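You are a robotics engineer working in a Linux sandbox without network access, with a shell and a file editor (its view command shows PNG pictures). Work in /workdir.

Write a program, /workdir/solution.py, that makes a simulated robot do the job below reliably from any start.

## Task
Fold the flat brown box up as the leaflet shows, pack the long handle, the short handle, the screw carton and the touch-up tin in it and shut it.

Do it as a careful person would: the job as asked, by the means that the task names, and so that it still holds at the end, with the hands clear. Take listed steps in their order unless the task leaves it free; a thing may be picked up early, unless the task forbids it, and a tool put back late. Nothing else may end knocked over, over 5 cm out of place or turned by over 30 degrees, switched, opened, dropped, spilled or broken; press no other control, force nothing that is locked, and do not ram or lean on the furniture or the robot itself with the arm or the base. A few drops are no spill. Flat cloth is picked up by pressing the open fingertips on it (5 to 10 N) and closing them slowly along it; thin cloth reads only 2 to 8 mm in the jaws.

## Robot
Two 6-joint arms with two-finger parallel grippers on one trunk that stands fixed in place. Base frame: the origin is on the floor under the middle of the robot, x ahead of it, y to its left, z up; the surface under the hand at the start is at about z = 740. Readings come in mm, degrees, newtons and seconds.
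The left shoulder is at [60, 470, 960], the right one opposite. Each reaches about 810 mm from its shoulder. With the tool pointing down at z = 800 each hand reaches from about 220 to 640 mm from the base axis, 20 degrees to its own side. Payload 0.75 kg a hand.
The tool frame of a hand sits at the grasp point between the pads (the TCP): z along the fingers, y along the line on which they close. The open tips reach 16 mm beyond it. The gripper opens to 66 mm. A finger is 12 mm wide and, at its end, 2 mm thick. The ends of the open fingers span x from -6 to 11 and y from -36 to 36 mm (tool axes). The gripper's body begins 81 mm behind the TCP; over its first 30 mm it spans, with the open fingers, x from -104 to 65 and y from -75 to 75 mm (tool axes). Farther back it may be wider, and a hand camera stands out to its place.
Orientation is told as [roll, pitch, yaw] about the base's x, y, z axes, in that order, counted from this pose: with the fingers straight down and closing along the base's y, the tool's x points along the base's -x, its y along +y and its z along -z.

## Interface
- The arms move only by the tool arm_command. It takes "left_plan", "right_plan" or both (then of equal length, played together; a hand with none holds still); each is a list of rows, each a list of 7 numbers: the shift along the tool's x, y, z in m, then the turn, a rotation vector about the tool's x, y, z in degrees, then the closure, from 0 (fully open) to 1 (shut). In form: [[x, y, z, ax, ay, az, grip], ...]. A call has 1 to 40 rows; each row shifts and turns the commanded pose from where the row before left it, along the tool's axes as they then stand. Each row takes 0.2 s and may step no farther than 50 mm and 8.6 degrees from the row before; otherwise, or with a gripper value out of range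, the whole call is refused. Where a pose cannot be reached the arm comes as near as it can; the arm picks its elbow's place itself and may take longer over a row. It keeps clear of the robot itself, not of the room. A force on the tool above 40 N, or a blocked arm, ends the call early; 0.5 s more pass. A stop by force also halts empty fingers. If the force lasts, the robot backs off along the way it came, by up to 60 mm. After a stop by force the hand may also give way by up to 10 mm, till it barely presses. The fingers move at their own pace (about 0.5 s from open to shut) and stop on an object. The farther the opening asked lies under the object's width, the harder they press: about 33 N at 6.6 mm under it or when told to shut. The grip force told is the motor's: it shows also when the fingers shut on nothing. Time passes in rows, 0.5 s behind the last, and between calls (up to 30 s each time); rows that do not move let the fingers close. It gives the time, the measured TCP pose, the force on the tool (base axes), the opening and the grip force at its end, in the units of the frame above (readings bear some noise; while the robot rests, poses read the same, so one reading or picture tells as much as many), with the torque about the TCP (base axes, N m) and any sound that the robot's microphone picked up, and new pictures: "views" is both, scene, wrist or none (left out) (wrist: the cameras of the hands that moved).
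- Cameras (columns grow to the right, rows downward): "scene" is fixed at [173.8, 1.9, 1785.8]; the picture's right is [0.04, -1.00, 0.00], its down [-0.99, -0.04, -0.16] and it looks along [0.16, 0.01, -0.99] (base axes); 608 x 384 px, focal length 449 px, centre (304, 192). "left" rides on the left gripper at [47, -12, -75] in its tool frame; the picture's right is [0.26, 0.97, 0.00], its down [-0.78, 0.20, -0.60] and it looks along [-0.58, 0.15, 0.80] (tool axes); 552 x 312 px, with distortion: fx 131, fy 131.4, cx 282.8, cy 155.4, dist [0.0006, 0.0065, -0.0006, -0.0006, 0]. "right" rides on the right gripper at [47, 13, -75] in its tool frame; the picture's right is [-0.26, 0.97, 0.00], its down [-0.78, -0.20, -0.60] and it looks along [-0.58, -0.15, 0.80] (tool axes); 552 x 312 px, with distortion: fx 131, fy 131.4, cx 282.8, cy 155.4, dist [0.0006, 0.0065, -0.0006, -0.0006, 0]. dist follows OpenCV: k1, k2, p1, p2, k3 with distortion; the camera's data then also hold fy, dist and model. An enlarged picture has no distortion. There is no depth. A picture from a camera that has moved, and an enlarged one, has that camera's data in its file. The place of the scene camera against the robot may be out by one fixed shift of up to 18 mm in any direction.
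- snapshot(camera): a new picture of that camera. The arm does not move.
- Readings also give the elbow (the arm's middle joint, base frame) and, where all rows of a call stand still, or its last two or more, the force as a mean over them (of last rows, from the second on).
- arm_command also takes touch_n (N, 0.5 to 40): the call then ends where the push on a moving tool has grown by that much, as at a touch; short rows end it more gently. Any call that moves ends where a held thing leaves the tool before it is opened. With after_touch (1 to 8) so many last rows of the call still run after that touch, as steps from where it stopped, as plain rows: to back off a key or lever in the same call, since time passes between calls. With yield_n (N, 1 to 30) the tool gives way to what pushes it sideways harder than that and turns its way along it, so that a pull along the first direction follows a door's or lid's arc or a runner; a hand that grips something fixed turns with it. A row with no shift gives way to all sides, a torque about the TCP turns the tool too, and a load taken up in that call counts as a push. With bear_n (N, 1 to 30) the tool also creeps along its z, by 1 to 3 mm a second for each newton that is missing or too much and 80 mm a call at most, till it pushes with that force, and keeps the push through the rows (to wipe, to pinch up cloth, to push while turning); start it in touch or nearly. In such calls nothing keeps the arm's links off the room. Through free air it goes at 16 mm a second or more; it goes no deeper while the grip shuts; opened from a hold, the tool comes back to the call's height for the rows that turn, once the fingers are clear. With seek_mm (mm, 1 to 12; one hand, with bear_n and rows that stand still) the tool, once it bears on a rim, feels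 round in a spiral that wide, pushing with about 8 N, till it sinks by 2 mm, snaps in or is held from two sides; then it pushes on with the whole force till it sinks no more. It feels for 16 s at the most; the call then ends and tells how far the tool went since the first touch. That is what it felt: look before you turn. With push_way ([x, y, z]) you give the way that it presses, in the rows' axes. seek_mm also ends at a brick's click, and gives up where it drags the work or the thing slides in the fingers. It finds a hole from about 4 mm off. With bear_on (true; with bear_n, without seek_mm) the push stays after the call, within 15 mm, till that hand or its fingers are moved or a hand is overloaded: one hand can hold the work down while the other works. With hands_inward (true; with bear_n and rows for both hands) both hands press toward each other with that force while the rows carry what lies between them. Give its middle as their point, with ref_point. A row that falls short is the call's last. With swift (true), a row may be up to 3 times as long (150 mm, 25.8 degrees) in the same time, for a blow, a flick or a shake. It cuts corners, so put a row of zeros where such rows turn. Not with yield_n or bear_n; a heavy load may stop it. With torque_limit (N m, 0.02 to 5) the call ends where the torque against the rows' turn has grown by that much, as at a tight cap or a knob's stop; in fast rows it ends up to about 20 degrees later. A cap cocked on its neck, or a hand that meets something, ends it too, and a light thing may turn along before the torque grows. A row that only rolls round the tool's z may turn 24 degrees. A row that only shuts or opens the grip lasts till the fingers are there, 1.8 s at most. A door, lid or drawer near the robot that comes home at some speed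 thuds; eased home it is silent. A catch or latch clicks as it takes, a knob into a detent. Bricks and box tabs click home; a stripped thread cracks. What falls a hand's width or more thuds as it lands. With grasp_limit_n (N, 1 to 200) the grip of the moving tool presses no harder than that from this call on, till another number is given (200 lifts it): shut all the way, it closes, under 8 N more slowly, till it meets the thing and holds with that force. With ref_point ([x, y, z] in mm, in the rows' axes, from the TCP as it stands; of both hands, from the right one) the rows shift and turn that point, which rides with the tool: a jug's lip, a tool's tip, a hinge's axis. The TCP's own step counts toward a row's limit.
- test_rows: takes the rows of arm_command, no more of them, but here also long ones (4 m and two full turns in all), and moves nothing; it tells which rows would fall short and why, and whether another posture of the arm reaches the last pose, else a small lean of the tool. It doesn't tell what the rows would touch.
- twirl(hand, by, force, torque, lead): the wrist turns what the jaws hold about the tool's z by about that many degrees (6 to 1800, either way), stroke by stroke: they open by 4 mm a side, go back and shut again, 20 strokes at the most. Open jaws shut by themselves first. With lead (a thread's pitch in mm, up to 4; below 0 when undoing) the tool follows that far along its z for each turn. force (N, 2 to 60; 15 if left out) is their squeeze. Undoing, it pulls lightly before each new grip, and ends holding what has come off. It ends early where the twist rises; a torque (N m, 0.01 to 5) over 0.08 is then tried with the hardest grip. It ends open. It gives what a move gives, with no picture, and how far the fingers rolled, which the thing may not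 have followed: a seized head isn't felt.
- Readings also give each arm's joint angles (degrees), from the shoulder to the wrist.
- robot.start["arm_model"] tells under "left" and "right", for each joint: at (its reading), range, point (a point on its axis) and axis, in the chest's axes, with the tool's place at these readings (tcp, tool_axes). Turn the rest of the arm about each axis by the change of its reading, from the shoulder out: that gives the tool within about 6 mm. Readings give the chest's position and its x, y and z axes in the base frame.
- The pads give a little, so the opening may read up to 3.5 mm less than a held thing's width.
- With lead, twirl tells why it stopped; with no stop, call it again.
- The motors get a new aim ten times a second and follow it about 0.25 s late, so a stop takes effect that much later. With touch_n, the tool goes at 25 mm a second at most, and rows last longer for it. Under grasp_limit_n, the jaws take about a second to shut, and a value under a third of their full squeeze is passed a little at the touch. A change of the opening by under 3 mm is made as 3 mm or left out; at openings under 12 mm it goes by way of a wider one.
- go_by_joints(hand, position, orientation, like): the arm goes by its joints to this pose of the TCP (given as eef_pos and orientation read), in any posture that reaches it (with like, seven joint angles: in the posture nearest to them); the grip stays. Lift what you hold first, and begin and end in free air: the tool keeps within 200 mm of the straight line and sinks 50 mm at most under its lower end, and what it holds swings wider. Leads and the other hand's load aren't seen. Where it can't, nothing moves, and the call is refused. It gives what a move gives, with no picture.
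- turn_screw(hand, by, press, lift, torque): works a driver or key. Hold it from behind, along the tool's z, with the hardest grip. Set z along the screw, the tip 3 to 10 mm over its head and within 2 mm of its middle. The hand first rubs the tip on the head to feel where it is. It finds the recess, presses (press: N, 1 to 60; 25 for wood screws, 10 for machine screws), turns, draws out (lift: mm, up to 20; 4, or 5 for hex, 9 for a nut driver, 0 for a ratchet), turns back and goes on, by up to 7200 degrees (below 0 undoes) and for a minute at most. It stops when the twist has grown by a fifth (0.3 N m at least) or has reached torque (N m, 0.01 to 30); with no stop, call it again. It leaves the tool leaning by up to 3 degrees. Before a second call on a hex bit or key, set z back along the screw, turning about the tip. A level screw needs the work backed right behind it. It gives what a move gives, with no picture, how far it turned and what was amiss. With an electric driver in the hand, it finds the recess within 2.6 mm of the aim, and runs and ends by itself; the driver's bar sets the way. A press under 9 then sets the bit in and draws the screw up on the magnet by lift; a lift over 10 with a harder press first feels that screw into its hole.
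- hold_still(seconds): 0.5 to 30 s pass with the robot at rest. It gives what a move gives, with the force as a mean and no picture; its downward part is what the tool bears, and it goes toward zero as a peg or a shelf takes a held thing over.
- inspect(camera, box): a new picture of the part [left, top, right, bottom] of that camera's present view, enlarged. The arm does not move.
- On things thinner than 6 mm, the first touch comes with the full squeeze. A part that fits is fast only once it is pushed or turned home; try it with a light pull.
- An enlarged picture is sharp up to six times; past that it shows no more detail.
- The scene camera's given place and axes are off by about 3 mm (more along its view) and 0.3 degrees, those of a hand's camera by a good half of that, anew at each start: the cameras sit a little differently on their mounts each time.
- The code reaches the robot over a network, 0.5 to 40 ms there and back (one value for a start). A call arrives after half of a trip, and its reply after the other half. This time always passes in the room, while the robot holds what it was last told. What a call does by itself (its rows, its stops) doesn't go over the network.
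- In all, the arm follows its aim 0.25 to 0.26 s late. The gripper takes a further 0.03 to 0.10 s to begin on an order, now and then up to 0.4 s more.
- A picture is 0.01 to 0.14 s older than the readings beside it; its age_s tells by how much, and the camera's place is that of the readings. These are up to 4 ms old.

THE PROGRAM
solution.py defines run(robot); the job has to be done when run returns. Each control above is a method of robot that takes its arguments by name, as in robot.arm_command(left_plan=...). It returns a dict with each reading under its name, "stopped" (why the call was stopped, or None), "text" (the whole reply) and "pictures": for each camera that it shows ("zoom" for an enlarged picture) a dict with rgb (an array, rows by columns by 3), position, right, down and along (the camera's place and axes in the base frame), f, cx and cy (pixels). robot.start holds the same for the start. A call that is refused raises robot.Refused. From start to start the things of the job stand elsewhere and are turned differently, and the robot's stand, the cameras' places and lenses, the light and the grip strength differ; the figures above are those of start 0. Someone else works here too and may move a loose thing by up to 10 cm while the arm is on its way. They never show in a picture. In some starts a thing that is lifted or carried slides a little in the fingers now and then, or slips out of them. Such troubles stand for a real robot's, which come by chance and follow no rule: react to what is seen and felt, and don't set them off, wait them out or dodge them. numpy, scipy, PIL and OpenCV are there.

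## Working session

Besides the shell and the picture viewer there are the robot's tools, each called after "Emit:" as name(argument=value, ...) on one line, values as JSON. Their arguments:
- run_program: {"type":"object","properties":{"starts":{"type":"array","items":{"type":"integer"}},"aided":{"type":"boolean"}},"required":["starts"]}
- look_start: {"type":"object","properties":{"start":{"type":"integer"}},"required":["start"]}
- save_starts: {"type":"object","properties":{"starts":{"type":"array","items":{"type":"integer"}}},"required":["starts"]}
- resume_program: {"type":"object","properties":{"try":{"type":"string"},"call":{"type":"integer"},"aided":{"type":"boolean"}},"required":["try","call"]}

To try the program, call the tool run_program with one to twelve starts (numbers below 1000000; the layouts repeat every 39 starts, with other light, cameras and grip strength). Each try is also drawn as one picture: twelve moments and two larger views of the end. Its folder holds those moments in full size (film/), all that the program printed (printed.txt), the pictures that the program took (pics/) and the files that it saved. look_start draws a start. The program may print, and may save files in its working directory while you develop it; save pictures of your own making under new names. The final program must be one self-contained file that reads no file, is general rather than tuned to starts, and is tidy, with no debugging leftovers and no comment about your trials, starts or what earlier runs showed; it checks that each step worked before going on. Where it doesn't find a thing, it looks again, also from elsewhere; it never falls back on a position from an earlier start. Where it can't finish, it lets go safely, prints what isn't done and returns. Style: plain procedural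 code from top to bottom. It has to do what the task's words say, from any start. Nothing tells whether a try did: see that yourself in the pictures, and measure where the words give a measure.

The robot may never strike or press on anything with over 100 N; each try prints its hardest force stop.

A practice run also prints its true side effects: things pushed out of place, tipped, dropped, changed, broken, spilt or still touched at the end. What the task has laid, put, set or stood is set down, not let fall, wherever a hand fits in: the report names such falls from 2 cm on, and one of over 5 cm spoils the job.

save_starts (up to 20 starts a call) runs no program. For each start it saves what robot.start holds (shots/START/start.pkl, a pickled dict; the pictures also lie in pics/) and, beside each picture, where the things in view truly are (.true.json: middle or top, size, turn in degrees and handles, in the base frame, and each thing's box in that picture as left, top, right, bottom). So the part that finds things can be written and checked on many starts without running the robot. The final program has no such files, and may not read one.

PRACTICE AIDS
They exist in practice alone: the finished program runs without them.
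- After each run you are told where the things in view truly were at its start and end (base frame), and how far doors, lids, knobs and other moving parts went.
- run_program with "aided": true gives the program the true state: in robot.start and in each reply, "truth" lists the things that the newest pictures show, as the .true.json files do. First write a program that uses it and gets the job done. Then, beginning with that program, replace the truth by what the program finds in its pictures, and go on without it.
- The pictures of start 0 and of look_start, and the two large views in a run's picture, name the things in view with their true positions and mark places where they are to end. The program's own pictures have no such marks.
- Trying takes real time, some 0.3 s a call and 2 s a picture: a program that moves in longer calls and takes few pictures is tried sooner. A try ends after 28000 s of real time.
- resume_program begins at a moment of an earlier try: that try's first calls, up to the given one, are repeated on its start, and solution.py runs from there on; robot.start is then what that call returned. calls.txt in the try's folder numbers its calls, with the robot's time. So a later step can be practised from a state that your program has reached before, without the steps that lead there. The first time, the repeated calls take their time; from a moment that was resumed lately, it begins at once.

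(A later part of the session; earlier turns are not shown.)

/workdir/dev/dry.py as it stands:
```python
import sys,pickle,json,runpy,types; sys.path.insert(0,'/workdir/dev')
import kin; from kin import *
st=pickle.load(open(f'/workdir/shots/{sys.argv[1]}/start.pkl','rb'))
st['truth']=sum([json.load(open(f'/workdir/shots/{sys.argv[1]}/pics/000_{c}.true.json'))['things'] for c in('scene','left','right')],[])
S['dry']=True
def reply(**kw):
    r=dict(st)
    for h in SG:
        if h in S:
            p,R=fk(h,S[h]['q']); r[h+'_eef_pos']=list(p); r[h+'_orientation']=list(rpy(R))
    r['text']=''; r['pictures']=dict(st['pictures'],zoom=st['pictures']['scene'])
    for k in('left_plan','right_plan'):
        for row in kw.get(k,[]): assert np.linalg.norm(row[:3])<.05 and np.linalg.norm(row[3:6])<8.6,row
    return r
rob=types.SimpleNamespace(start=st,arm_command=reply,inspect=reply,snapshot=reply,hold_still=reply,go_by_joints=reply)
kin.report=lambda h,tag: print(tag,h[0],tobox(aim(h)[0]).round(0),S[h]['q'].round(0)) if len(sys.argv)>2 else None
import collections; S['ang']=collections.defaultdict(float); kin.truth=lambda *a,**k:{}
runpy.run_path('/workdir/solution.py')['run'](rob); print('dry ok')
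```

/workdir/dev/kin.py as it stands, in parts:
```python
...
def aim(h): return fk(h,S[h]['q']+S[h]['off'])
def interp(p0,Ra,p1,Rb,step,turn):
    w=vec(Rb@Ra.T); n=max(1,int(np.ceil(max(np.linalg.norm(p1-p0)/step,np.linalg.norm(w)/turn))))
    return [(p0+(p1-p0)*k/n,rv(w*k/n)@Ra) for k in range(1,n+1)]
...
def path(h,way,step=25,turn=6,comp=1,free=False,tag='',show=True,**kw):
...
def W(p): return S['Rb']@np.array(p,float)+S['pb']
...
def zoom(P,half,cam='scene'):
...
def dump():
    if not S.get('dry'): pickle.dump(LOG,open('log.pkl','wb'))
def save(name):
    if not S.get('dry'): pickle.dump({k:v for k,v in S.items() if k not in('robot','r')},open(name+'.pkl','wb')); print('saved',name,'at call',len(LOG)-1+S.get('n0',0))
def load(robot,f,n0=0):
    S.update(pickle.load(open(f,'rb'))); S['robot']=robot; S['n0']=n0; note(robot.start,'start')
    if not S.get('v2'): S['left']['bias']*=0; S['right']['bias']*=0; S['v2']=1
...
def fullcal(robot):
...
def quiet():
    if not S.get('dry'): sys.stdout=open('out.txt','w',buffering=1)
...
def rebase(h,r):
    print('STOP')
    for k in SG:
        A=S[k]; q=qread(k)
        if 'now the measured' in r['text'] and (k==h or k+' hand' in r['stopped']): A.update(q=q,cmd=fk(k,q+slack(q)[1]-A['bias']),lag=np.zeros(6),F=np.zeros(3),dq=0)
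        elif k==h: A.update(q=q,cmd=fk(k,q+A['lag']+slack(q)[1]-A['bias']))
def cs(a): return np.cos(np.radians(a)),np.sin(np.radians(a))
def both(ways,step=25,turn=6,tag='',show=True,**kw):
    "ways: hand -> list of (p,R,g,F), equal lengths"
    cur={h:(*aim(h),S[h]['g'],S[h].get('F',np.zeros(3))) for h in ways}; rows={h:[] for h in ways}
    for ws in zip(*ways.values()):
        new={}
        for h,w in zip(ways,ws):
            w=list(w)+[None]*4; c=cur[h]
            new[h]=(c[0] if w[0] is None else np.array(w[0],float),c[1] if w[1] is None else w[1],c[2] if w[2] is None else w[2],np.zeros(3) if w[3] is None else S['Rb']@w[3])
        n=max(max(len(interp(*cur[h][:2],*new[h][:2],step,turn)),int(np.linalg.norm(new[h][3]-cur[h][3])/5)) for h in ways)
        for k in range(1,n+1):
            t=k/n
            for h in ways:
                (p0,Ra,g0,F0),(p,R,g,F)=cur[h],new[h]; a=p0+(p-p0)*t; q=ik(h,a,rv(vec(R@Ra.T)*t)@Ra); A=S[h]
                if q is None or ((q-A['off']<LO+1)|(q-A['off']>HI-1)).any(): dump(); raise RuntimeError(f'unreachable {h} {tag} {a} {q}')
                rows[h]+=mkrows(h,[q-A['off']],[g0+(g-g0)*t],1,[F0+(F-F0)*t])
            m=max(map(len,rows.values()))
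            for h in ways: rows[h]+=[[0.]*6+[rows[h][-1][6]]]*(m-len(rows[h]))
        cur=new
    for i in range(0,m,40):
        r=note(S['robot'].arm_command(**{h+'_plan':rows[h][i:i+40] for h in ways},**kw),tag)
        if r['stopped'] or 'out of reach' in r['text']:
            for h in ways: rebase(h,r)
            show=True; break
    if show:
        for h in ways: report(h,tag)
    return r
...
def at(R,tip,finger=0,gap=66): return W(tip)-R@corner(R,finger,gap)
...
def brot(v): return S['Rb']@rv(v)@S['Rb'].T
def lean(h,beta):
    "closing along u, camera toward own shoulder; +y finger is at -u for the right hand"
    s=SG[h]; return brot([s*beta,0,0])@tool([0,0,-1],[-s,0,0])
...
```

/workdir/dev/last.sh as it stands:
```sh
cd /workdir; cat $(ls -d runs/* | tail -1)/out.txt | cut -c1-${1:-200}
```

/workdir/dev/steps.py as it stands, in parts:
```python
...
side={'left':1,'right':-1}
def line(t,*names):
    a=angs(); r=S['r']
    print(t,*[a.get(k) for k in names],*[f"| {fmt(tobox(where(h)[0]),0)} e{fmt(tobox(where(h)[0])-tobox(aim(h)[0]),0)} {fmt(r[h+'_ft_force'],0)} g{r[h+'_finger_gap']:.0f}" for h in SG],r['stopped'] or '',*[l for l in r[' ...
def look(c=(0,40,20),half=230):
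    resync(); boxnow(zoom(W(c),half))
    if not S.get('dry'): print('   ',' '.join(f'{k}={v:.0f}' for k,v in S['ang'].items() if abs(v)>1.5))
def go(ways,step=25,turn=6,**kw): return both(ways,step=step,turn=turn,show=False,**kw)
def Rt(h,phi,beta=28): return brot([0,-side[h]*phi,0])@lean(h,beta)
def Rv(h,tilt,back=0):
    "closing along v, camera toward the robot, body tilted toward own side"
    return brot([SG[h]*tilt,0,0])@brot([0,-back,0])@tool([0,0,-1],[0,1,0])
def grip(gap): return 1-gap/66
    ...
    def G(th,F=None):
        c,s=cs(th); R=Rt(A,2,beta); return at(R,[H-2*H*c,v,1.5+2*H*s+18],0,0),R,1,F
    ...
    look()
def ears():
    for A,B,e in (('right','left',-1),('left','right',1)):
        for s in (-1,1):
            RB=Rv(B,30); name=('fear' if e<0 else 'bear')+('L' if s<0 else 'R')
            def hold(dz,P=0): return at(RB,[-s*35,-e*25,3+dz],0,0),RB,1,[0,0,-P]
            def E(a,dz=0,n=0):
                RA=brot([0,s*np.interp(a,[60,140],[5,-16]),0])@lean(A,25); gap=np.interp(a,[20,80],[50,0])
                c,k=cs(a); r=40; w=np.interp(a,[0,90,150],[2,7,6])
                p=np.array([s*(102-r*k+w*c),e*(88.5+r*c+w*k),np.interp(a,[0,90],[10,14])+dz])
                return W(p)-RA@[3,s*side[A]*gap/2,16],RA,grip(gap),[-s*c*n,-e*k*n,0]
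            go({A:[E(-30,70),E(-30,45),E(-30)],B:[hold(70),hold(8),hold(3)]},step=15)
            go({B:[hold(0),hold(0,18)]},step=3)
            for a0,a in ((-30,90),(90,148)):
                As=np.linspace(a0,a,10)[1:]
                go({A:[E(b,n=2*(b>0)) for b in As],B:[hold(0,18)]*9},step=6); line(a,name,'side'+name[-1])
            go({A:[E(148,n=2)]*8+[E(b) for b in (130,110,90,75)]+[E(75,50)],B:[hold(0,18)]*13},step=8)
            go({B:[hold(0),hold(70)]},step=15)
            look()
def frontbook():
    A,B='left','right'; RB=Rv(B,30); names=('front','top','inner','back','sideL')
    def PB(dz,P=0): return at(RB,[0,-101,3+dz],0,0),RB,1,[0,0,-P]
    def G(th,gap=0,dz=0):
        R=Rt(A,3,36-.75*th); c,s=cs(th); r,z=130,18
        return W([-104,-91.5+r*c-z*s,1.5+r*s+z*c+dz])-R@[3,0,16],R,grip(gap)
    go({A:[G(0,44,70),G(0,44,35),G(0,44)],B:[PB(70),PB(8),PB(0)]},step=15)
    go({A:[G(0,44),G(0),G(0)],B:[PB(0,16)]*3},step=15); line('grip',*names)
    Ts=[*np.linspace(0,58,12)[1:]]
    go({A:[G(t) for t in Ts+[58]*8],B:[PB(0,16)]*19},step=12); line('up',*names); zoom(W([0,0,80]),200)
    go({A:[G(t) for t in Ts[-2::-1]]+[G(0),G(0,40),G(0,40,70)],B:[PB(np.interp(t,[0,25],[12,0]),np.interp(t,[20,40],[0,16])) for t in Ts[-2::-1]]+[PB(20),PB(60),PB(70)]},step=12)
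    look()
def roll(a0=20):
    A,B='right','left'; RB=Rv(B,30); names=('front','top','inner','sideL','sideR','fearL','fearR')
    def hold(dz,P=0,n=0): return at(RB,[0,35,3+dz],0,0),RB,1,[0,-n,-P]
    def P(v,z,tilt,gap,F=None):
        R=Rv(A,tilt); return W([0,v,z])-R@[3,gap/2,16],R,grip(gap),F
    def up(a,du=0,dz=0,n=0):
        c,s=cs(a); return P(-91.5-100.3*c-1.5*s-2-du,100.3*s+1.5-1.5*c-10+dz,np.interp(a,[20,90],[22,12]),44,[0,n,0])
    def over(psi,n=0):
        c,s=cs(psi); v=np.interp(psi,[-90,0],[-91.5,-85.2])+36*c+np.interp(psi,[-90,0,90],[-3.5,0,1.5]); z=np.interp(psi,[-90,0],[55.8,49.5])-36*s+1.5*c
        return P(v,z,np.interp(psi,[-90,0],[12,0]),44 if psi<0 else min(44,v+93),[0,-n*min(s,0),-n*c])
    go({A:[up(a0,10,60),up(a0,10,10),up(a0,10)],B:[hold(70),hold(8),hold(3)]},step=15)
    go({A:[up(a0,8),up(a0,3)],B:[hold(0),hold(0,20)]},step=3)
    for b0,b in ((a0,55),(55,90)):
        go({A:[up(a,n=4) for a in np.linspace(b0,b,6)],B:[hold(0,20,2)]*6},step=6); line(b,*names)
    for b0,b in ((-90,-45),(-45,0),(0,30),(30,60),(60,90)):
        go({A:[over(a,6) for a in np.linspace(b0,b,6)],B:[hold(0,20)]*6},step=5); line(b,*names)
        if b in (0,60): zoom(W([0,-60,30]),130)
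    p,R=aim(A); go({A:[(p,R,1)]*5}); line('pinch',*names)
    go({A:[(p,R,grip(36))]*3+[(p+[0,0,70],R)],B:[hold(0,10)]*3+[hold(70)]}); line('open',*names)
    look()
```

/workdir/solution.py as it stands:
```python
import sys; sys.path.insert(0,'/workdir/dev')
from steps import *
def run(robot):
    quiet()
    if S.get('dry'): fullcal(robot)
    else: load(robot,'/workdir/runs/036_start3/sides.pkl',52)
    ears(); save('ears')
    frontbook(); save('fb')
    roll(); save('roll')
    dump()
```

Emit:
resume_program(try="036_start3", call=52, aided=true)

```text
start 3: the program ran to its end; ended at 264 s after 48 calls; force stops 3, the hardest at 46 N; side effects: none; picture: runs/038_start3/film.png
truly, at the start (base frame, mm): flat brown box middle [390.0, 8.0, 741.0], turned -2.0 degrees; long handle middle [390.0, -291.0, 748.0], turned 86.0 degrees; flat brown box inside top [390.0, 10.0, 743.0], turned -2.0 degrees; short handle middle [464.0, -269.0, 748.0], turned -97.0 degrees; screw carton middle [571.0, -197.0, 750.0], turned -23.0 degrees; touch-up tin middle [543.0, -325.0, 751.0], turned 74.0 degrees; flat brown box left side middle [264.0, 12.0, 741.0], turned to 0.0 degrees (shut 90.0, open 0.0); flat brown box left front ear middle [260.0, -105.0, 741.0], turned to -0.0 degrees (shut 90.0, open 0.0); flat brown box left back ear middle [268.0, 127.0, 741.0], turned to 0.0 degrees (shut 90.0, open 0.0); flat brown box front wall middle [386.0, -108.0, 741.0], turned to -0.0 degrees (shut 90.0, open 0.0); flat brown box wall top middle [385.0, -135.0, 741.0], turned to -0.0 degrees (shut 90.0, open 0.0); flat brown box back wall middle [393.0, 124.0, 741.0], turned to -0.0 degrees (shut 90.0, open 0.0); flat brown box inner wall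 middle [384.0, -162.0, 741.0], turned to 0.0 degrees (shut 90.0, open 0.0); flat brown box right side middle [515.0, 4.0, 741.0], turned to 0.0 degrees (shut 90.0, open 0.0); flat brown box left lid wing middle [281.0, 241.0, 741.0], turned to 0.0 degrees (shut 90.0, open 0.0); flat brown box right front ear middle [511.0, -113.0, 741.0], turned to -0.0 degrees (shut 90.0, open 0.0)
truly, at the end (base frame, mm): flat brown box middle [304.0, 17.0, 741.0], turned -15.0 degrees; long handle middle [390.0, -291.0, 748.0], turned 86.0 degrees; flat brown box inside top [304.0, 18.0, 743.0], turned -15.0 degrees; short handle middle [464.0, -269.0, 748.0], turned -97.0 degrees; screw carton middle [571.0, -197.0, 750.0], turned -23.0 degrees; touch-up tin middle [543.0, -325.0, 751.0], turned 74.0 degrees; flat brown box front wall middle [273.0, -95.0, 742.0], turned to 0.0 degrees (shut 90.0, open 0.0); flat brown box left back ear middle [253.0, 131.0, 768.0], turned to 70.3 degrees (shut 90.0, open 0.0); flat brown box back wall middle [334.0, 128.0, 742.0], turned to 0.2 degrees (shut 90.0, open 0.0); flat brown box right front ear middle [356.0, -108.0, 769.0], turned to 51.1 degrees (shut 90.0, open 0.0); flat brown box wall top middle [266.0, -121.0, 742.0], turned to 0.3 degrees (shut 90.0, open 0.0); flat brown box left front ear middle [193.0, -67.0, 767.0], turned to 40.7 degrees (shut 90.0, open 0.0); flat brown box left side middle [203.0, 44.0, 766.0], turned to 84.2 degrees (shut 90.0, open 0.0); flat brown box inner wall middle [259.0, -147.0, 742.0], turned to 0.0 degrees (shut 90.0, open 0.0); flat brown box right back ear middle [422.0, 100.0, 768.0], turned to 31.0 degrees (shut 90.0, open 0.0); flat brown box right side middle [406.0, -11.0, 765.0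], turned to 80.1 degrees (shut 90.0, open 0.0)
truly, parts that move: flat brown box left side turns from 90 (shut) to 0 (open) degrees: 0 at the start, 0 to 92.3 on the way, 84.2 at the end; flat brown box left front ear turns from 90 (shut) to 0 (open) degrees: -0 at the start, -10.8 to 73.6 on the way, 40.7 at the end; flat brown box left back ear turns from 90 (shut) to 0 (open) degrees: 0 at the start, -11 to 143.1 on the way, 70.3 at the end; flat brown box front wall turns from 90 (shut) to 0 (open) degrees: -0 at the start, -0 to 1 on the way, 0 at the end; flat brown box wall top turns from 90 (shut) to 0 (open) degrees: -0 at the start, -0.1 to 0.3 on the way, 0.3 at the end; flat brown box back wall turns from 90 (shut) to 0 (open) degrees: -0 at the start, -4.8 to 2.1 on the way, 0.2 at the end; flat brown box inner wall turns from 90 (shut) to 0 (open) degrees: 0 at the start, 0 to 0 on the way, 0 at the end; flat brown box right side turns from 90 (shut) to 0 (open) degrees: 0 at the start, 0 to 91.9 on the way, 80.1 at the end
```

```bash
sh /workdir/dev/last.sh 190
```

```text
90 60.2 91.7 | [42 37 18] e[4 4 1] [-2 8 31] g0 | [-61 -108 25] e[1 -9 -5] [-9 -18 3] g13 
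STOP
STOP
56  r tip[-60.1 -93.9 4.4] e[0.0 0.0 0.0] F[4 5 -2] o[-0 -1 1] g0.0/22 M[-0.0 0.2 0.0] sideL=84.4 sideR=84.1 bearR=-8.8 bearL=-11.0 back=2.1 fearL=73.6 fearR=-8.4 wingR=1.4 wingL=1.4 lid=-0.
56  l tip[39.1 28.1 6.5] e[0.0 0.0 0.0] F[-0 -1 1] o[4 5 -2] g0.0/0 M[-0.0 -0.1 0.1]  stopped in row 5 (left hand): the force on the tool passed its limit at 41 N (the readings are from afte
148 73.6 84.4 | [43 36 20] e[0 0 0] [-0 -1 1] g0 | [-58 -93 22] e[0 0 0] [4 5 -2] g0 stopped in row 5 (left hand): the force on the tool passed its limit at 41 N (the readings are from after
resync left 6
   box [392.   30.9 740. ] -12.72 res 0.7
    sideL=84 sideR=84 bearR=-9 bearL=-11 back=2 fearL=41 fearR=-8
90 83.2 85.7 | [-29 36 18] e[3 3 1] [2 2 28] g0 | [51 -98 29] e[-10 2 -1] [1 4 1] g0 
148 121.6 65.0 | [-29 36 18] e[3 3 1] [1 3 30] g0 | [72 -66 29] e[0 -4 -0] [-8 -9 2] g0 
   box [396.8  33.7 740. ] -9.73 res 1.0
    sideL=84 sideR=69 bearR=-9 bearL=-11 back=2 fearL=41 fearR=65
90 89.1 79.1 | [-61 98 30] e[0 -1 0] [-6 5 2] g0 | [36 -37 16] e[-2 -4 -1] [0 -2 29] g0 
148 143.1 79.1 | [-72 61 29] e[-1 -1 0] [1 -1 2] g0 | [36 -37 15] e[-2 -4 -1] [0 -2 28] g0 
   box [395.1  33.1 740. ] -8.13 res 0.9
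    sideL=79 sideR=69 bearR=-9 bearL=78 back=2 fearL=41 fearR=65 lid=-2
90 46.2 88.6 | [68 119 23] e[7 20 -7] [14 5 -1] g10 | [-32 -38 16] e[-0 -5 -1] [1 -6 33] g0 
STOP
STOP
77  l tip[82.0 96.5 6.3] e[0.0 0.0 0.0] F[4 -2 -0] o[-1 -2 4] g9.3/23 M[-0.2 0.1 0.2] sideL=79.1 sideR=90.4 bearR=59.1 bearL=77.7 back=-3.0 fearL=41.0 fearR=65.1 front=0.6 lid=2.3 box[390 28
77  r tip[-30.8 -32.9 2.7] e[0.0 0.0 0.0] F[-1 -2 4] o[4 -2 -0] g0.1/0 M[0.0 0.2 0.1]  stopped in row 9 (right hand): the force on the tool passed its limit at 46 N (the readings are from af
148 59.1 90.4 | [78 96 24] e[0 0 0] [4 -2 -0] g9 | [-28 -41 17] e[0 0 0] [-1 -2 4] g0 stopped in row 9 (right hand): the force on the tool passed its limit at 46 N (the readings are from aft
STOP
STOP
78  l tip[87.0 90.1 6.5] e[0.0 0.0 0.0] F[5 -3 -0] o[-1 -3 6] g8.4/30 M[-0.1 0.4 0.2] sideR=91.6 bearR=61.9 back=-4.8 front=1.0 lid=3.8 box[393 26 743 -24 1] stopped in row 6 (right hand): t
78  r tip[-29.2 -31.8 3.1] e[0.0 0.0 0.0] F[-1 -3 6] o[5 -3 -0] g0.6/0 M[0.0 0.1 0.0]  stopped in row 6 (right hand): the force on the tool passed its limit at 40 N (the readings are from af
   box [389.2  26.4 740. ] -25.33 res 1.4
    sideL=79 sideR=92 bearR=58 bearL=78 back=-5 fearL=41 fearR=65 lid=4
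saved ears at call 80
grip 0.0 0.3 0.0 -0.0 84.5 | [-105 47 32] e[-0 2 -2] [2 -0 3] g0 | [5 -110 16] e[2 -1 -1] [-0 -1 26] g0 
up 0.0 0.3 0.0 0.0 84.5 | [-111 -42 132] e[-6 1 -5] [-4 8 -0] g0 | [5 -111 16] e[2 -2 -1] [1 1 25] g0 
   box [301.   17.5 740. ] -15.19 res 0.8
    sideL=84 sideR=80 bearR=31 bearL=70 fearL=41 fearR=51
saved fb at call 86
55 0.0 0.3 0.0 84.2 80.1 40.7 51.1 | [-1 44 18] e[-4 1 1] [-4 7 36] g0 | [3 -176 83] e[0 2 1] [-1 -3 -5] g45 
90 0.0 0.3 0.0 84.2 80.1 40.7 51.1 | [-1 44 18] e[-4 1 1] [-3 7 36] g0 | [2 -119 103] e[-1 1 0] [-4 -8 0] g45 
-45 0.0 0.3 0.0 84.2 80.1 40.7 51.1 | [-1 44 18] e[-4 1 1] [0 -3 37] g0 | [1 -90 87] e[-2 -2 -6] [-5 -10 1] g45 
0 0.0 0.3 0.0 84.2 80.1 40.7 51.1 | [-1 44 18] e[-4 1 1] [0 -3 36] g0 | [1 -76 56] e[-2 -5 -11] [-5 -10 2] g45 
30 0.0 0.3 0.0 84.2 80.1 40.7 51.1 | [-1 44 18] e[-4 1 1] [-1 -3 36] g0 | [1 -78 39] e[-2 -5 -10] [0 4 4] g39 
60 0.0 0.3 0.0 84.2 80.1 40.7 51.1 | [-1 44 18] e[-4 1 1] [-0 -3 35] g0 | [3 -83 28] e[-0 -3 -7] [2 4 3] g27 
90 0.0 0.3 0.0 84.2 80.1 40.7 51.1 | [-1 44 18] e[-4 1 1] [-1 -2 35] g0 | [4 -89 26] e[1 -1 -3] [5 11 -5] g10 
pinch 0.0 0.3 0.0 84.2 80.1 40.7 51.1 | [-1 44 18] e[-4 1 1] [0 -4 35] g0 | [4 -90 27] e[1 -1 -3] [5 9 -4] g0 
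open 0.0 0.3 0.0 84.2 80.1 40.7 51.1 | [-0 47 82] e[-3 4 -4] [-1 0 -5] g0 | [4 -90 96] e[1 -1 -3] [-1 -3 -5] g36 
resync left 7
   box [303.8  16.6 740. ] -15.19 res 0.9
    sideL=84 sideR=80 bearR=31 bearL=70 fearL=41 fearR=51
saved roll at call 100
```

```bash
cd /workdir; python3 - <<'E'
s=open('dev/steps.py').read()
a=s.index('def ears'); b=s.index('def frontbook')
s=s[:a]+'''def ears():
    for A,B,e in (('right','left',-1),('left','right',1)):
        for s in (-1,1):
            RB=Rv(B,30); name=('fear' if e<0 else 'bear')+('L' if s<0 else 'R')
            def hold(dz,P=0): return at(RB,[-s*30,-e*10,3+dz],0,0),RB,1,[0,0,-P]
            def E(a,gap,finger=1,dz=0,n=0):
                RA=brot([0,s*np.interp(a,[40,78],[5,0]),0])@lean(A,25)
                c,k=cs(a); r=40; w=np.interp(a,[0,78,110,155],[2,7,7,4])
                u=102-r*k+w*c
                if gap is None: gap=np.interp(a,[100,125],[114,107])-u
                p=np.array([s*u,e*(88.5+r*c+w*k),12+dz])
                return W(p)-RA@[3,finger*s*side[A]*gap/2,16],RA,grip(gap),[-s*c*n,-e*k*n,0]
            go({A:[E(-30,66,dz=70),E(-30,66,dz=45),E(-30,66)],B:[hold(70),hold(8),hold(3)]},step=15)
            go({B:[hold(0),hold(0,16)]},step=3)
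            As=np.linspace(-30,78,10)[1:]
            go({A:[E(b,66,n=2*(b>0)) for b in As],B:[hold(0,16)]*9},step=6); line(78,name,'side'+name[-1])
            go({A:[E(78,0,n=2),E(78,0,n=2),E(78,None,-1,n=2),E(78,None,-1,n=2)]},step=5); line(78,name,'side'+name[-1])
            go({A:[E(b,None,-1,n=2*(b<120)) for b in [*np.linspace(78,158,10)[1:],*[158]*8]]},step=6); line(158,name,'side'+name[-1])
            go({A:[E(b,None,-1) for b in (140,120,100,85,70)]+[E(70,None,-1,55)]},step=8)
            go({B:[hold(0),hold(70)]},step=15)
            look()
'''+s[b:]
open('dev/steps.py','w').write(s)
E
python3 dev/dry.py 3 | tail -1
```

```text
dry ok
```

Emit:
resume_program(try="036_start3", call=52, aided=true)

```text
start 3: the program crashed; ended at 245 s after 34 calls; force stops 0; side effects: order box front is still touched; order box left side is still touched; picture: runs/039_start3/film.png
truly, at the start (base frame, mm): flat brown box middle [390.0, 8.0, 741.0], turned -2.0 degrees; long handle middle [390.0, -291.0, 748.0], turned 86.0 degrees; flat brown box inside top [390.0, 10.0, 743.0], turned -2.0 degrees; short handle middle [464.0, -269.0, 748.0], turned -97.0 degrees; screw carton middle [571.0, -197.0, 750.0], turned -23.0 degrees; touch-up tin middle [543.0, -325.0, 751.0], turned 74.0 degrees; flat brown box left side middle [264.0, 12.0, 741.0], turned to 0.0 degrees (shut 90.0, open 0.0); flat brown box left front ear middle [260.0, -105.0, 741.0], turned to -0.0 degrees (shut 90.0, open 0.0); flat brown box left back ear middle [268.0, 127.0, 741.0], turned to 0.0 degrees (shut 90.0, open 0.0); flat brown box front wall middle [386.0, -108.0, 741.0], turned to -0.0 degrees (shut 90.0, open 0.0); flat brown box wall top middle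 [385.0, -135.0, 741.0], turned to -0.0 degrees (shut 90.0, open 0.0); flat brown box back wall middle [393.0, 124.0, 741.0], turned to -0.0 degrees (shut 90.0, open 0.0); flat brown box inner wall middle [384.0, -162.0, 741.0], turned to 0.0 degrees (shut 90.0, open 0.0); flat brown box right side middle [515.0, 4.0, 741.0], turned to 0.0 degrees (shut 90.0, open 0.0); flat brown box left lid wing middle [281.0, 241.0, 741.0], turned to 0.0 degrees (shut 90.0, open 0.0); flat brown box right front ear middle [511.0, -113.0, 741.0], turned to -0.0 degrees (shut 90.0, open 0.0)
truly, at the end (base frame, mm): flat brown box middle [418.0, 7.0, 741.0], turned 21.0 degrees; long handle middle [390.0, -291.0, 748.0], turned 86.0 degrees; flat brown box inside top [417.0, 9.0, 743.0], turned 21.0 degrees; short handle middle [464.0, -269.0, 748.0], turned -97.0 degrees; screw carton middle [571.0, -197.0, 750.0], turned -23.0 degrees; touch-up tin middle [543.0, -325.0, 751.0], turned 74.0 degrees; flat brown box front wall middle [459.0, -101.0, 741.0], turned to -0.0 degrees (shut 90.0, open 0.0); flat brown box wall top middle [469.0, -127.0, 741.0], turned to 0.1 degrees (shut 90.0, open 0.0); flat brown box left side middle [322.0, -30.0, 766.0], turned to 85.7 degrees (shut 90.0, open 0.0); flat brown box inner wall middle [479.0, -152.0, 742.0], turned to 0.0 degrees (shut 90.0, open 0.0); flat brown box left back ear middle [300.0, 78.0, 767.0], turned to 41.5 degrees (shut 90.0, open 0.0); flat brown box right front ear middle [541.0, -64.0, 770.0], turned to 40.9 degrees (shut 90.0, open 0.0); flat brown box left front ear middle [376.0, -131.0, 767.0], turned to 29.9 degrees (shut 90.0, open 0.0); flat brown box back wall middle [377.0, 115.0, 742.0], turned to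 1.5 degrees (shut 90.0, open 0.0); flat brown box right side middle [519.0, 46.0, 765.0], turned to 74.4 degrees (shut 90.0, open 0.0); flat brown box left lid wing middle [228.0, 180.0, 743.0], turned to 1.2 degrees (shut 90.0, open 0.0)
truly, parts that move: flat brown box left side turns from 90 (shut) to 0 (open) degrees: 0 at the start, 0 to 87.7 on the way, 85.7 at the end; flat brown box left front ear turns from 90 (shut) to 0 (open) degrees: -0 at the start, -10.8 to 77.8 on the way, 29.9 at the end; flat brown box left back ear turns from 90 (shut) to 0 (open) degrees: 0 at the start, -11 to 79.7 on the way, 41.5 at the end; flat brown box front wall turns from 90 (shut) to 0 (open) degrees: -0 at the start, -0 to 0.3 on the way, -0 at the end; flat brown box wall top turns from 90 (shut) to 0 (open) degrees: -0 at the start, -0.1 to 0.1 on the way, 0.1 at the end; flat brown box back wall turns from 90 (shut) to 0 (open) degrees: -0 at the start, -0 to 2.2 on the way, 1.5 at the end; flat brown box inner wall turns from 90 (shut) to 0 (open) degrees: 0 at the start, 0 to 0 on the way, 0 at the end; flat brown box right side turns from 90 (shut) to 0 (open) degrees: 0 at the start, 0 to 88.9 on the way, 74.4 at the end
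Traceback (most recent call last):
  File "solution.py", line 8, in run
    frontbook(); save('fb')
    ~~~~~~~~~^^
  File "/workdir/dev/steps.py", line 87, in frontbook
    go({A:[G(t) for t in Ts+[58]*8],B:[PB(0,16)]*19},step=12); line('up',*names); zoom(W([0,0,80]),200)
    ~~^^^^^^^^^^^^^^^^^^^^^^^^^^^^^^^^^^^^^^^^^^^^^^^^^^^^^^^
  File "/workdir/dev/steps.py", line 9, in go
    def go(ways,step=25,turn=6,**kw): return both(ways,step=step,turn=turn,show=False,**kw)
                                             ~~~~^^^^^^^^^^^^^^^^^^^^^^^^^^^^^^^^^^^^^^^^^^
  File "/workdir/dev/kin.py", line 220, in both
    if q is None or ((q-A['off']<LO+1)|(q-A['off']>HI-1)).any(): dump(); raise RuntimeError(f'unreachable {h} {tag} {a} {q}')
                                                                         ^^^^^^^^^^^^^^^^^^^^^^^^^^^^^^^^^^^^^^^^^^^^^^^^^^^^
RuntimeError: unreachable left  [331.82098859 -58.46771621 871.61223814] None
```

```bash
sh /workdir/dev/last.sh 190
```

```text
78 77.8 84.3 | [34 16 18] e[1 -2 1] [5 -4 26] g0 | [-32 -108 29] e[-1 -0 1] [-7 -6 3] g64 
78 19.5 67.6 | [29 16 18] e[-4 -2 1] [-2 2 28] g0 | [-87 -103 37] e[2 4 9] [5 5 -1] g50 
158 29.6 67.6 | [29 16 18] e[-4 -2 1] [-3 2 28] g0 | [-96 -57 28] e[-1 -0 1] [-5 -6 3] g24 
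   box [384.1  18.3 740. ] -12.92 res 0.5
    sideL=67 sideR=84 bearR=-9 bearL=-10 back=2 fearL=29 fearR=-8
78 80.4 84.6 | [-27 17 18] e[-0 -1 1] [2 -4 25] g0 | [30 -106 31] e[-1 1 3] [2 -1 -3] g66 
78 31.4 88.1 | [-19 25 18] e[8 7 1] [2 6 26] g0 | [86 -111 27] e[-3 -3 -1] [-13 -12 4] g50 
158 72.8 88.9 | [-18 27 18] e[9 9 1] [4 6 26] g0 | [86 -58 26] e[-9 -1 -2] [-18 -14 6] g23 
   box [402.4  40.  740. ] 11.78 res 0.4
    sideL=67 sideR=84 bearR=-9 bearL=-10 back=2 fearL=30 fearR=41
78 79.7 82.4 | [-30 107 29] e[1 -0 2] [-6 4 3] g66 | [32 -18 15] e[-1 -0 -2] [-2 -1 22] g0 
78 34.5 87.7 | [-83 111 30] e[6 3 2] [6 4 -2] g49 | [30 -20 15] e[-3 -2 -2] [-2 -5 27] g0 
158 74.8 85.1 | [-79 61 31] e[17 4 3] [3 17 7] g23 | [32 -23 15] e[-1 -5 -2] [-3 -8 28] g0 
   box [400.7  18.9 740. ] 39.4 res 0.7
    sideL=84 sideR=84 bearR=-9 bearL=42 back=2 fearL=30 fearR=41
78 77.2 84.7 | [31 108 29] e[-0 0 2] [-4 6 3] g66 | [-27 -20 15] e[0 -2 -2] [2 3 22] g0 
78 25.1 77.0 | [89 111 27] e[-0 3 -1] [-10 6 3] g50 | [-25 -28 15] e[2 -10 -2] [3 -2 23] g0 
158 34.8 74.6 | [97 58 29] e[2 1 1] [-6 5 3] g24 | [-25 -32 15] e[2 -14 -2] [4 -3 24] g0 
   box [419.2   7.2 740. ] 20.43 res 0.6
    sideL=84 sideR=74 bearR=30 bearL=42 back=2 fearL=30 fearR=41 lid=-2
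saved ears at call 84
grip -0.0 0.1 0.0 1.5 85.7 | [-102 46 34] e[3 1 0] [-4 6 5] g2 | [4 -111 15] e[1 -2 -2] [8 4 20] g0 
```

```bash
cd /workdir
python3 - <<'E'
s=open('dev/steps.py').read()
a=s.index('def ears'); b=s.index('def frontbook')
s=s[:a]+'''def ears():
    for A,B,e in (('right','left',-1),('left','right',1)):
        for s in (-1,1):
            RB=Rv(B,30); RA=brot([0,5*s,0])@lean(A,24); name=('fear' if e<0 else 'bear')+('L' if s<0 else 'R')
            def hold(dz,P=0): return at(RB,[-s*35,-e*5,3+dz],0,0),RB,1,[0,0,-P]
            def E(a,dz=0,n=0,du=0):
                c,k=cs(a); r=np.interp(a,[80,120],[38,42]); w=np.interp(a,[0,90,130,170],[2,7,8,10])
                p=np.array([s*(102-r*k+w*c+du),e*(88.5+r*c+w*k),np.interp(a,[80,120],[10,30])+dz])
                return W(p)-RA@[3,s*side[A]*33,16],RA,0,[-s*c*n,-e*k*n,0]
            go({A:[E(0,70,du=32),E(0,45,du=32),E(0,du=32)],B:[hold(70),hold(8),hold(3)]},step=15)
            go({B:[hold(0),hold(0,16)]},step=3)
            for a0,a in ((0,90),(90,162)):
                As=np.linspace(a0,a,9)
                go({A:[E(b,n=2.5*(b>0)) for b in As]},step=6); line(a,name,'side'+name[-1])
            go({A:[E(163,n=2)]*8+[E(b) for b in (150,130,110)]+[E(100,45)]},step=8)
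            if e>0:
                R=Rt(A,3,24); G=lambda gap,dz=0:(W([s*102,30,18+dz])-R@[3,0,16],R,grip(gap))
                go({A:[G(56,50),G(56),G(0),G(0),G(0),G(44),G(44,55)]},step=12)
            go({B:[hold(0),hold(70)]},step=15)
            look()
'''+s[b:]
s=s.replace("36-.75*th","38-.5*th")
open('dev/steps.py','w').write(s)
E
python3 dev/dry.py 3 | tail -1
```

```text
dry ok
```

Emit:
resume_program(try="036_start3", call=52, aided=true)

```text
start 3: the program ran to its end; ended at 291 s after 50 calls; force stops 0; side effects: none; picture: runs/040_start3/film.png
truly, at the start (base frame, mm): flat brown box middle [390.0, 8.0, 741.0], turned -2.0 degrees; long handle middle [390.0, -291.0, 748.0], turned 86.0 degrees; flat brown box inside top [390.0, 10.0, 743.0], turned -2.0 degrees; short handle middle [464.0, -269.0, 748.0], turned -97.0 degrees; screw carton middle [571.0, -197.0, 750.0], turned -23.0 degrees; touch-up tin middle [543.0, -325.0, 751.0], turned 74.0 degrees; flat brown box left side middle [264.0, 12.0, 741.0], turned to 0.0 degrees (shut 90.0, open 0.0); flat brown box left front ear middle [260.0, -105.0, 741.0], turned to -0.0 degrees (shut 90.0, open 0.0); flat brown box left back ear middle [268.0, 127.0, 741.0], turned to 0.0 degrees (shut 90.0, open 0.0); flat brown box front wall middle [386.0, -108.0, 741.0], turned to -0.0 degrees (shut 90.0, open 0.0); flat brown box wall top middle [385.0, -135.0, 741.0], turned to -0.0 degrees (shut 90.0, open 0.0); flat brown box back wall middle [393.0, 124.0, 741.0], turned to -0.0 degrees (shut 90.0, open 0.0); flat brown box inner wall middle [384.0, -162.0, 741.0], turned to 0.0 degrees (shut 90.0, open 0.0); flat brown box right side middle [515.0, 4.0, 741.0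], turned to 0.0 degrees (shut 90.0, open 0.0); flat brown box left lid wing middle [281.0, 241.0, 741.0], turned to 0.0 degrees (shut 90.0, open 0.0); flat brown box right front ear middle [511.0, -113.0, 741.0], turned to -0.0 degrees (shut 90.0, open 0.0)
truly, at the end (base frame, mm): flat brown box middle [390.0, 16.0, 741.0], turned -2.0 degrees; long handle middle [390.0, -286.0, 748.0], turned 86.0 degrees; flat brown box inside top [390.0, 18.0, 743.0], turned -2.0 degrees; short handle middle [464.0, -269.0, 748.0], turned -97.0 degrees; screw carton middle [571.0, -197.0, 750.0], turned -23.0 degrees; touch-up tin middle [543.0, -325.0, 751.0], turned 74.0 degrees; flat brown box inner wall middle [385.0, -86.0, 798.0], turned to 67.1 degrees (shut 90.0, open 0.0); flat brown box wall top middle [385.0, -106.0, 783.0], turned to 31.4 degrees (shut 90.0, open 0.0); flat brown box front wall middle [385.0, -90.0, 760.0], turned to 51.6 degrees (shut 90.0, open 0.0); flat brown box right front ear middle [461.0, -79.0, 768.0], turned to 83.1 degrees (shut 90.0, open 0.0); flat brown box left front ear middle [311.0, -71.0, 768.0], turned to 85.7 degrees (shut 90.0, open 0.0); flat brown box right back ear middle [470.0, 105.0, 768.0], turned to 81.4 degrees (shut 90.0, open 0.0); flat brown box left back ear middle [316.0, 111.0, 768.0], turned to 81.3 degrees (shut 90.0, open 0.0); flat brown box back wall middle [394.0, 132.0, 743.0], turned to 2.6 degrees (shut 90.0, open 0.0); flat brown box right side middle [493.0, 12.0, 766.0], turned to 84.6 degrees (shut 90.0, open 0.0); flat brown box left side middle [286.0, 20.0, 766.0], turned to 84.7 degrees (shut 90.0, open 0.0)
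truly, parts that move: flat brown box left side turns from 90 (shut) to 0 (open) degrees: 0 at the start, 0 to 88.9 on the way, 84.7 at the end; flat brown box left front ear turns from 90 (shut) to 0 (open) degrees: -0 at the start, -10.8 to 156.9 on the way, 85.7 at the end; flat brown box left back ear turns from 90 (shut) to 0 (open) degrees: 0 at the start, -11 to 159.9 on the way, 81.3 at the end; flat brown box front wall turns from 90 (shut) to 0 (open) degrees: -0 at the start, -0 to 91.9 on the way, 51.6 at the end; flat brown box wall top turns from 90 (shut) to 0 (open) degrees: -0 at the start, -0.1 to 58.5 on the way, 31.4 at the end; flat brown box back wall turns from 90 (shut) to 0 (open) degrees: -0 at the start, -0 to 2.6 on the way, 2.6 at the end; flat brown box inner wall turns from 90 (shut) to 0 (open) degrees: 0 at the start, 0 to 120.8 on the way, 67.1 at the end; flat brown box right side turns from 90 (shut) to 0 (open) degrees: 0 at the start, 0 to 87.9 on the way, 84.6 at the end
```

```bash
sh /workdir/dev/last.sh 190
```

```text
90 90.4 84.3 | [39 12 18] e[1 -1 1] [2 -2 24] g0 | [-34 -99 34] e[-2 0 1] [-5 -8 3] g64 
162 156.9 75.9 | [39 12 18] e[1 -1 1] [2 -0 25] g0 | [-53 -53 49] e[-4 2 0] [-3 -6 3] g64 
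   box [392.1  12.8 740. ] -3.26 res 0.5
    sideL=76 sideR=84 bearR=-9 bearL=-11 back=2 fearL=86 fearR=-8
90 91.7 84.2 | [-31 11 18] e[1 -2 1] [-1 1 25] g0 | [28 -98 36] e[-3 2 3] [2 -1 -4] g64 
162 146.2 72.2 | [-31 11 18] e[1 -2 1] [-1 2 26] g0 | [51 -58 51] e[3 -3 2] [-11 -9 1] g64 
   box [392.1  12.3 740. ] -3.23 res 0.7
    sideL=76 sideR=72 bearR=-9 bearL=-11 back=2 fearL=86 fearR=80
90 95.6 81.8 | [-32 97 34] e[-1 -2 1] [-5 6 2] g66 | [36 -14 15] e[-2 -1 -2] [2 2 24] g0 
162 159.9 76.0 | [-51 55 47] e[-3 -1 -2] [3 -3 2] g66 | [36 -14 15] e[-2 -1 -2] [4 2 24] g0 
   box [392.1  12.9 740. ] -3.22 res 0.7
    sideL=85 sideR=72 bearR=-9 bearL=87 back=2 fearL=86 fearR=80
90 92.3 80.4 | [31 97 34] e[-1 -3 1] [-0 1 -6] g66 | [-34 -15 15] e[-2 -2 -2] [2 0 25] g0 
162 149.5 74.1 | [51 55 50] e[3 -0 2] [-10 8 2] g66 | [-34 -15 15] e[-2 -2 -2] [-0 -0 23] g0 
   box [391.4  13.5 740. ] -2.94 res 0.9
    sideL=85 sideR=85 bearR=82 bearL=87 back=2 fearL=86 fearR=80
saved ears at call 82
grip -0.0 0.0 0.0 1.2 86.0 | [-103 45 33] e[2 -1 -1] [-4 6 6] g2 | [3 -112 15] e[0 -3 -2] [4 2 20] g0 
up 46.4 0.2 0.0 1.2 88.9 | [-102 -28 127] e[3 11 -11] [-4 16 -0] g2 | [2 -113 15] e[-1 -4 -2] [-0 -0 26] g0 
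   box [392.9  13.6 740. ] -2.63 res 0.7
    sideL=85 sideR=83 bearR=82 bearL=81 fearL=85 fearR=79 front=21
saved fb at call 88
55 48.5 7.5 6.5 84.6 81.8 84.8 80.0 | [6 44 18] e[3 1 1] [0 5 33] g0 | [6 -178 87] e[3 0 5] [1 -5 -3] g44 
90 84.0 8.0 7.1 83.9 80.1 88.6 88.2 | [6 43 18] e[3 0 1] [-0 5 32] g0 | [1 -119 106] e[-2 1 3] [-8 -10 1] g44 
-45 91.9 31.6 13.1 83.4 79.9 106.1 99.3 | [6 44 18] e[3 1 1] [-1 1 32] g0 | [-1 -86 93] e[-4 2 0] [-7 -12 4] g44 
0 91.4 54.5 37.3 83.6 83.6 101.0 100.7 | [6 44 18] e[3 1 1] [-0 0 32] g0 | [-1 -71 67] e[-4 -0 -0] [-10 -12 9] g44 
30 90.7 55.8 66.4 85.3 85.3 94.1 94.1 | [6 43 18] e[3 0 1] [-1 1 32] g0 | [1 -73 48] e[-2 0 -0] [2 4 8] g39 
STOP
STOP
97  r tip[-0.2 -80.9 19.7] e[0.0 0.0 0.0] F[2 3 3] o[0 2 5] g25.5/3 M[0.0 0.1 0.0] sideL=86.5 sideR=86.5 bearR=81.5 bearL=81.3 back=1.3 fearL=89.6 fearR=89.6 front=88.6 wingR=1.4 wingL=1.4 t
97  l tip[2.6 35.2 3.9] e[0.0 0.0 0.0] F[0 2 5] o[2 3 3] g0.0/24 M[-0.0 -0.1 0.0]  stopped in row 6 (right hand): the held thing left the tool; the commanded pose is now the measured one
60 88.6 54.0 98.3 86.5 86.5 89.6 89.6 | [6 43 18] e[0 0 0] [0 2 5] g0 | [3 -81 36] e[0 0 0] [2 3 3] g26 stopped in row 6 (right hand): the held thing left the tool; the commanded pose is now
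STOP
STOP
99  r tip[-0.0 -86.9 14.2] e[0.0 0.0 0.0] F[3 3 3] o[-1 2 4] g11.6/5 M[0.0 0.1 -0.0] sideL=87.9 sideR=87.9 front=90.2 top=57.2 inner=117.9 stopped in row 9 (right hand): the held thing left 
99  l tip[3.1 35.4 3.9] e[0.0 0.0 0.0] F[-1 2 4] o[3 3 3] g0.0/24 M[0.0 -0.1 0.0]  stopped in row 9 (right hand): the held thing left the tool; the commanded pose is now the measured one
90 90.2 57.2 117.9 87.9 87.9 89.8 89.8 | [6 44 18] e[0 0 0] [-1 2 4] g0 | [3 -87 30] e[0 0 0] [3 3 3] g12 stopped in row 9 (right hand): the held thing left the tool; the commanded pose is n
pinch 90.6 58.5 120.8 87.9 87.9 90.0 90.0 | [6 43 18] e[0 -0 0] [1 -2 -0] g0 | [3 -88 30] e[-0 -1 -0] [-3 -4 -1] g8 
open 51.6 31.4 67.1 84.7 84.6 85.7 83.1 | [1 43 84] e[-2 -0 -3] [-1 0 -5] g0 | [2 -88 96] e[-2 -1 -5] [-2 -1 -5] g36 
   box [389.6  16.1 740. ] -2.22 res 0.6
    sideL=85 sideR=85 bearR=81 bearL=81 back=3 fearL=86 fearR=83 front=52 top=31 inner=67
saved roll at call 102
```

```bash
cd /workdir
python3 - <<'E'
s=open('dev/steps.py').read()
a=s.index('def roll')
s=s[:a]+'''def insist(ways,**kw):
    for i in range(4):
        r=go(ways,**kw)
        if not r['stopped']: break
        ways={h:w[-1:] for h,w in ways.items()}
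    return r
def roll(a0=20,u=0):
    A,B='right','left'; RB=Rv(B,30); names=('front','top','inner','sideL','sideR')
    def hold(dz,P=0,n=0): return at(RB,[u*.6,35,3+dz],0,0),RB,1,[0,-n,-P]
    def P(v,z,tilt,gap,F=None):
        R=Rv(A,tilt); return W([u,v,z])-R@[3,gap/2,16],R,grip(gap),F
    def up(a,du=0,dz=0,n=0):
        c,s=cs(a); return P(-91.5-100.3*c-1.5*s-2-du,100.3*s+1.5-1.5*c-10+dz,np.interp(a,[20,90],[22,12]),np.interp(a,[55,90],[0,44]),[0,n,0])
    def over(psi,n=0):
        c,s=cs(psi); v=np.interp(psi,[-90,0],[-91.5,-85.2])+36*c+np.interp(psi,[-90,0,90],[-3.5,0,1.5]); z=np.interp(psi,[-90,0],[55.8,49.5])-36*s+1.5*c
        return P(v,z+np.interp(psi,[30,90],[0,10]),np.interp(psi,[-90,0],[12,0]),44 if psi<0 else min(44,v+93),[0,-n*min(s,0),-n*c])
    go({A:[up(a0,10,60),up(a0,10,10),up(a0,10)],B:[hold(70),hold(8),hold(3)]},step=15)
    go({A:[up(a0,8),up(a0,3)],B:[hold(0),hold(0,16)]},step=3)
    go({A:[up(a,n=4) for a in np.linspace(a0,90,11)],B:[hold(0,16,2)]*11},step=6); line(90,*names)
    for b0,b in ((-90,0),(0,30),(30,60),(60,90)):
        insist({A:[over(a,6) for a in np.linspace(b0,b,6)],B:[hold(0,16)]*6},step=5); line(b,*names)
    p,R=aim(A); insist({A:[(p,R,1)]*5,B:[hold(30)]*5},grasp_limit_n=12); line('pinch',*names); save('pinch')
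    for G,F in ((12,15),(12,26),(18,26)):
        insist({A:[(p,R,1,[0,0,-F])]*8},grasp_limit_n=G); line(f'G{G} F{F}',*names)
    zoom(W([0,-60,30]),130)
    go({A:[(p,R,1),(p,R,grip(36)),(p,R),(p+[0,0,70],R)]},grasp_limit_n=200); line('open',*names)
    look()
'''
open('dev/steps.py','w').write(s)
s=open('dev/kin.py').read()
s=s.replace("""            for h in ways: rebase(h,r)
            show=True; break""","""            for h in ways: rebase(h,r)
            show=show or 'held thing' not in (r['stopped'] or ''); break""").replace("    print('STOP')\n","").replace("if 'now the measured' in r['text'] and (k==h or k+' hand' in r['stopped'])","if 'now the measured' in r['text']")
open('dev/kin.py','w').write(s)
E
sed -i "s/r\['stopped'\] or '',\*/(r['stopped'] or '')[:60],*/" dev/steps.py
cat > solution.py <<'E'
import sys; sys.path.insert(0,'/workdir/dev')
from steps import *
def run(robot):
    quiet()
    if S.get('dry'): fullcal(robot)
    else: load(robot,'/workdir/runs/040_start3/fb.pkl',88)
    roll(); save('roll')
    dump()
E
python3 dev/dry.py 3 | tail -1
```

```text
dry ok
```

Emit:
resume_program(try="040_start3", call=88, aided=true)

```text
start 3: the program ran to its end; ended at 294 s after 14 calls; force stops 0; side effects: none; picture: runs/041_start3/film.png
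truly, at the start (base frame, mm): flat brown box middle [390.0, 8.0, 741.0], turned -2.0 degrees; long handle middle [390.0, -291.0, 748.0], turned 86.0 degrees; flat brown box inside top [390.0, 10.0, 743.0], turned -2.0 degrees; short handle middle [464.0, -269.0, 748.0], turned -97.0 degrees; screw carton middle [571.0, -197.0, 750.0], turned -23.0 degrees; touch-up tin middle [543.0, -325.0, 751.0], turned 74.0 degrees; flat brown box left side middle [264.0, 12.0, 741.0], turned to 0.0 degrees (shut 90.0, open 0.0); flat brown box left front ear middle [260.0, -105.0, 741.0], turned to -0.0 degrees (shut 90.0, open 0.0); flat brown box left back ear middle [268.0, 127.0, 741.0], turned to 0.0 degrees (shut 90.0, open 0.0); flat brown box front wall middle [386.0, -108.0, 741.0], turned to -0.0 degrees (shut 90.0, open 0.0); flat brown box wall top middle [385.0, -135.0, 741.0], turned to -0.0 degrees (shut 90.0, open 0.0); flat brown box back wall middle [393.0, 124.0, 741.0], turned to -0.0 degrees (shut 90.0, open 0.0); flat brown box inner wall middle [384.0, -162.0, 741.0], turned to 0.0 degrees (shut 90.0, open 0.0); flat brown box right side middle [515.0, 4.0, 741.0], turned to 0.0 degrees (shut 90.0, open 0.0); flat brown box left lid wing middle [281.0, 241.0, 741.0], turned to 0.0 degrees (shut 90.0, open 0.0); flat brown box right front ear middle [511.0, -113.0, 741.0], turned to -0.0 degrees (shut 90.0, open 0.0)
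truly, at the end (base frame, mm): flat brown box middle [397.0, 10.0, 741.0], turned -2.0 degrees; long handle middle [390.0, -291.0, 748.0], turned 86.0 degrees; flat brown box inside top [397.0, 11.0, 743.0], turned -2.0 degrees; short handle middle [464.0, -269.0, 748.0], turned -97.0 degrees; screw carton middle [571.0, -197.0, 750.0], turned -23.0 degrees; touch-up tin middle [543.0, -325.0, 751.0], turned 74.0 degrees; flat brown box inner wall middle [393.0, -91.0, 796.0], turned to 70.1 degrees (shut 90.0, open 0.0); flat brown box wall top middle [392.0, -112.0, 783.0], turned to 32.4 degrees (shut 90.0, open 0.0); flat brown box back wall middle [401.0, 125.0, 742.0], turned to 2.2 degrees (shut 90.0, open 0.0); flat brown box left back ear middle [323.0, 105.0, 768.0], turned to 81.3 degrees (shut 90.0, open 0.0); flat brown box right back ear middle [478.0, 99.0, 768.0], turned to 81.0 degrees (shut 90.0, open 0.0); flat brown box front wall middle [393.0, -97.0, 760.0], turned to 51.7 degrees (shut 90.0, open 0.0); flat brown box left front ear middle [319.0, -78.0, 768.0], turned to 85.6 degrees (shut 90.0, open 0.0); flat brown box right front ear middle [468.0, -85.0, 768.0], turned to 83.1 degrees (shut 90.0, open 0.0); flat brown box left side middle [293.0, 14.0, 766.0], turned to 84.7 degrees (shut 90.0, open 0.0); flat brown box right side middle [501.0, 6.0, 766.0], turned to 84.6 degrees (shut 90.0, open 0.0)
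truly, parts that move: flat brown box left side turns from 90 (shut) to 0 (open) degrees: 0 at the start, 0 to 88.9 on the way, 84.7 at the end; flat brown box left front ear turns from 90 (shut) to 0 (open) degrees: -0 at the start, -10.8 to 156.9 on the way, 85.6 at the end; flat brown box left back ear turns from 90 (shut) to 0 (open) degrees: 0 at the start, -11 to 159.9 on the way, 81.3 at the end; flat brown box front wall turns from 90 (shut) to 0 (open) degrees: -0 at the start, -0 to 91.3 on the way, 51.7 at the end; flat brown box wall top turns from 90 (shut) to 0 (open) degrees: -0 at the start, -0.1 to 59.7 on the way, 32.4 at the end; flat brown box back wall turns from 90 (shut) to 0 (open) degrees: -0 at the start, -0 to 2.2 on the way, 2.2 at the end; flat brown box inner wall turns from 90 (shut) to 0 (open) degrees: 0 at the start, 0 to 122 on the way, 70.1 at the end; flat brown box right side turns from 90 (shut) to 0 (open) degrees: 0 at the start, 0 to 87.9 on the way, 84.6 at the end
```

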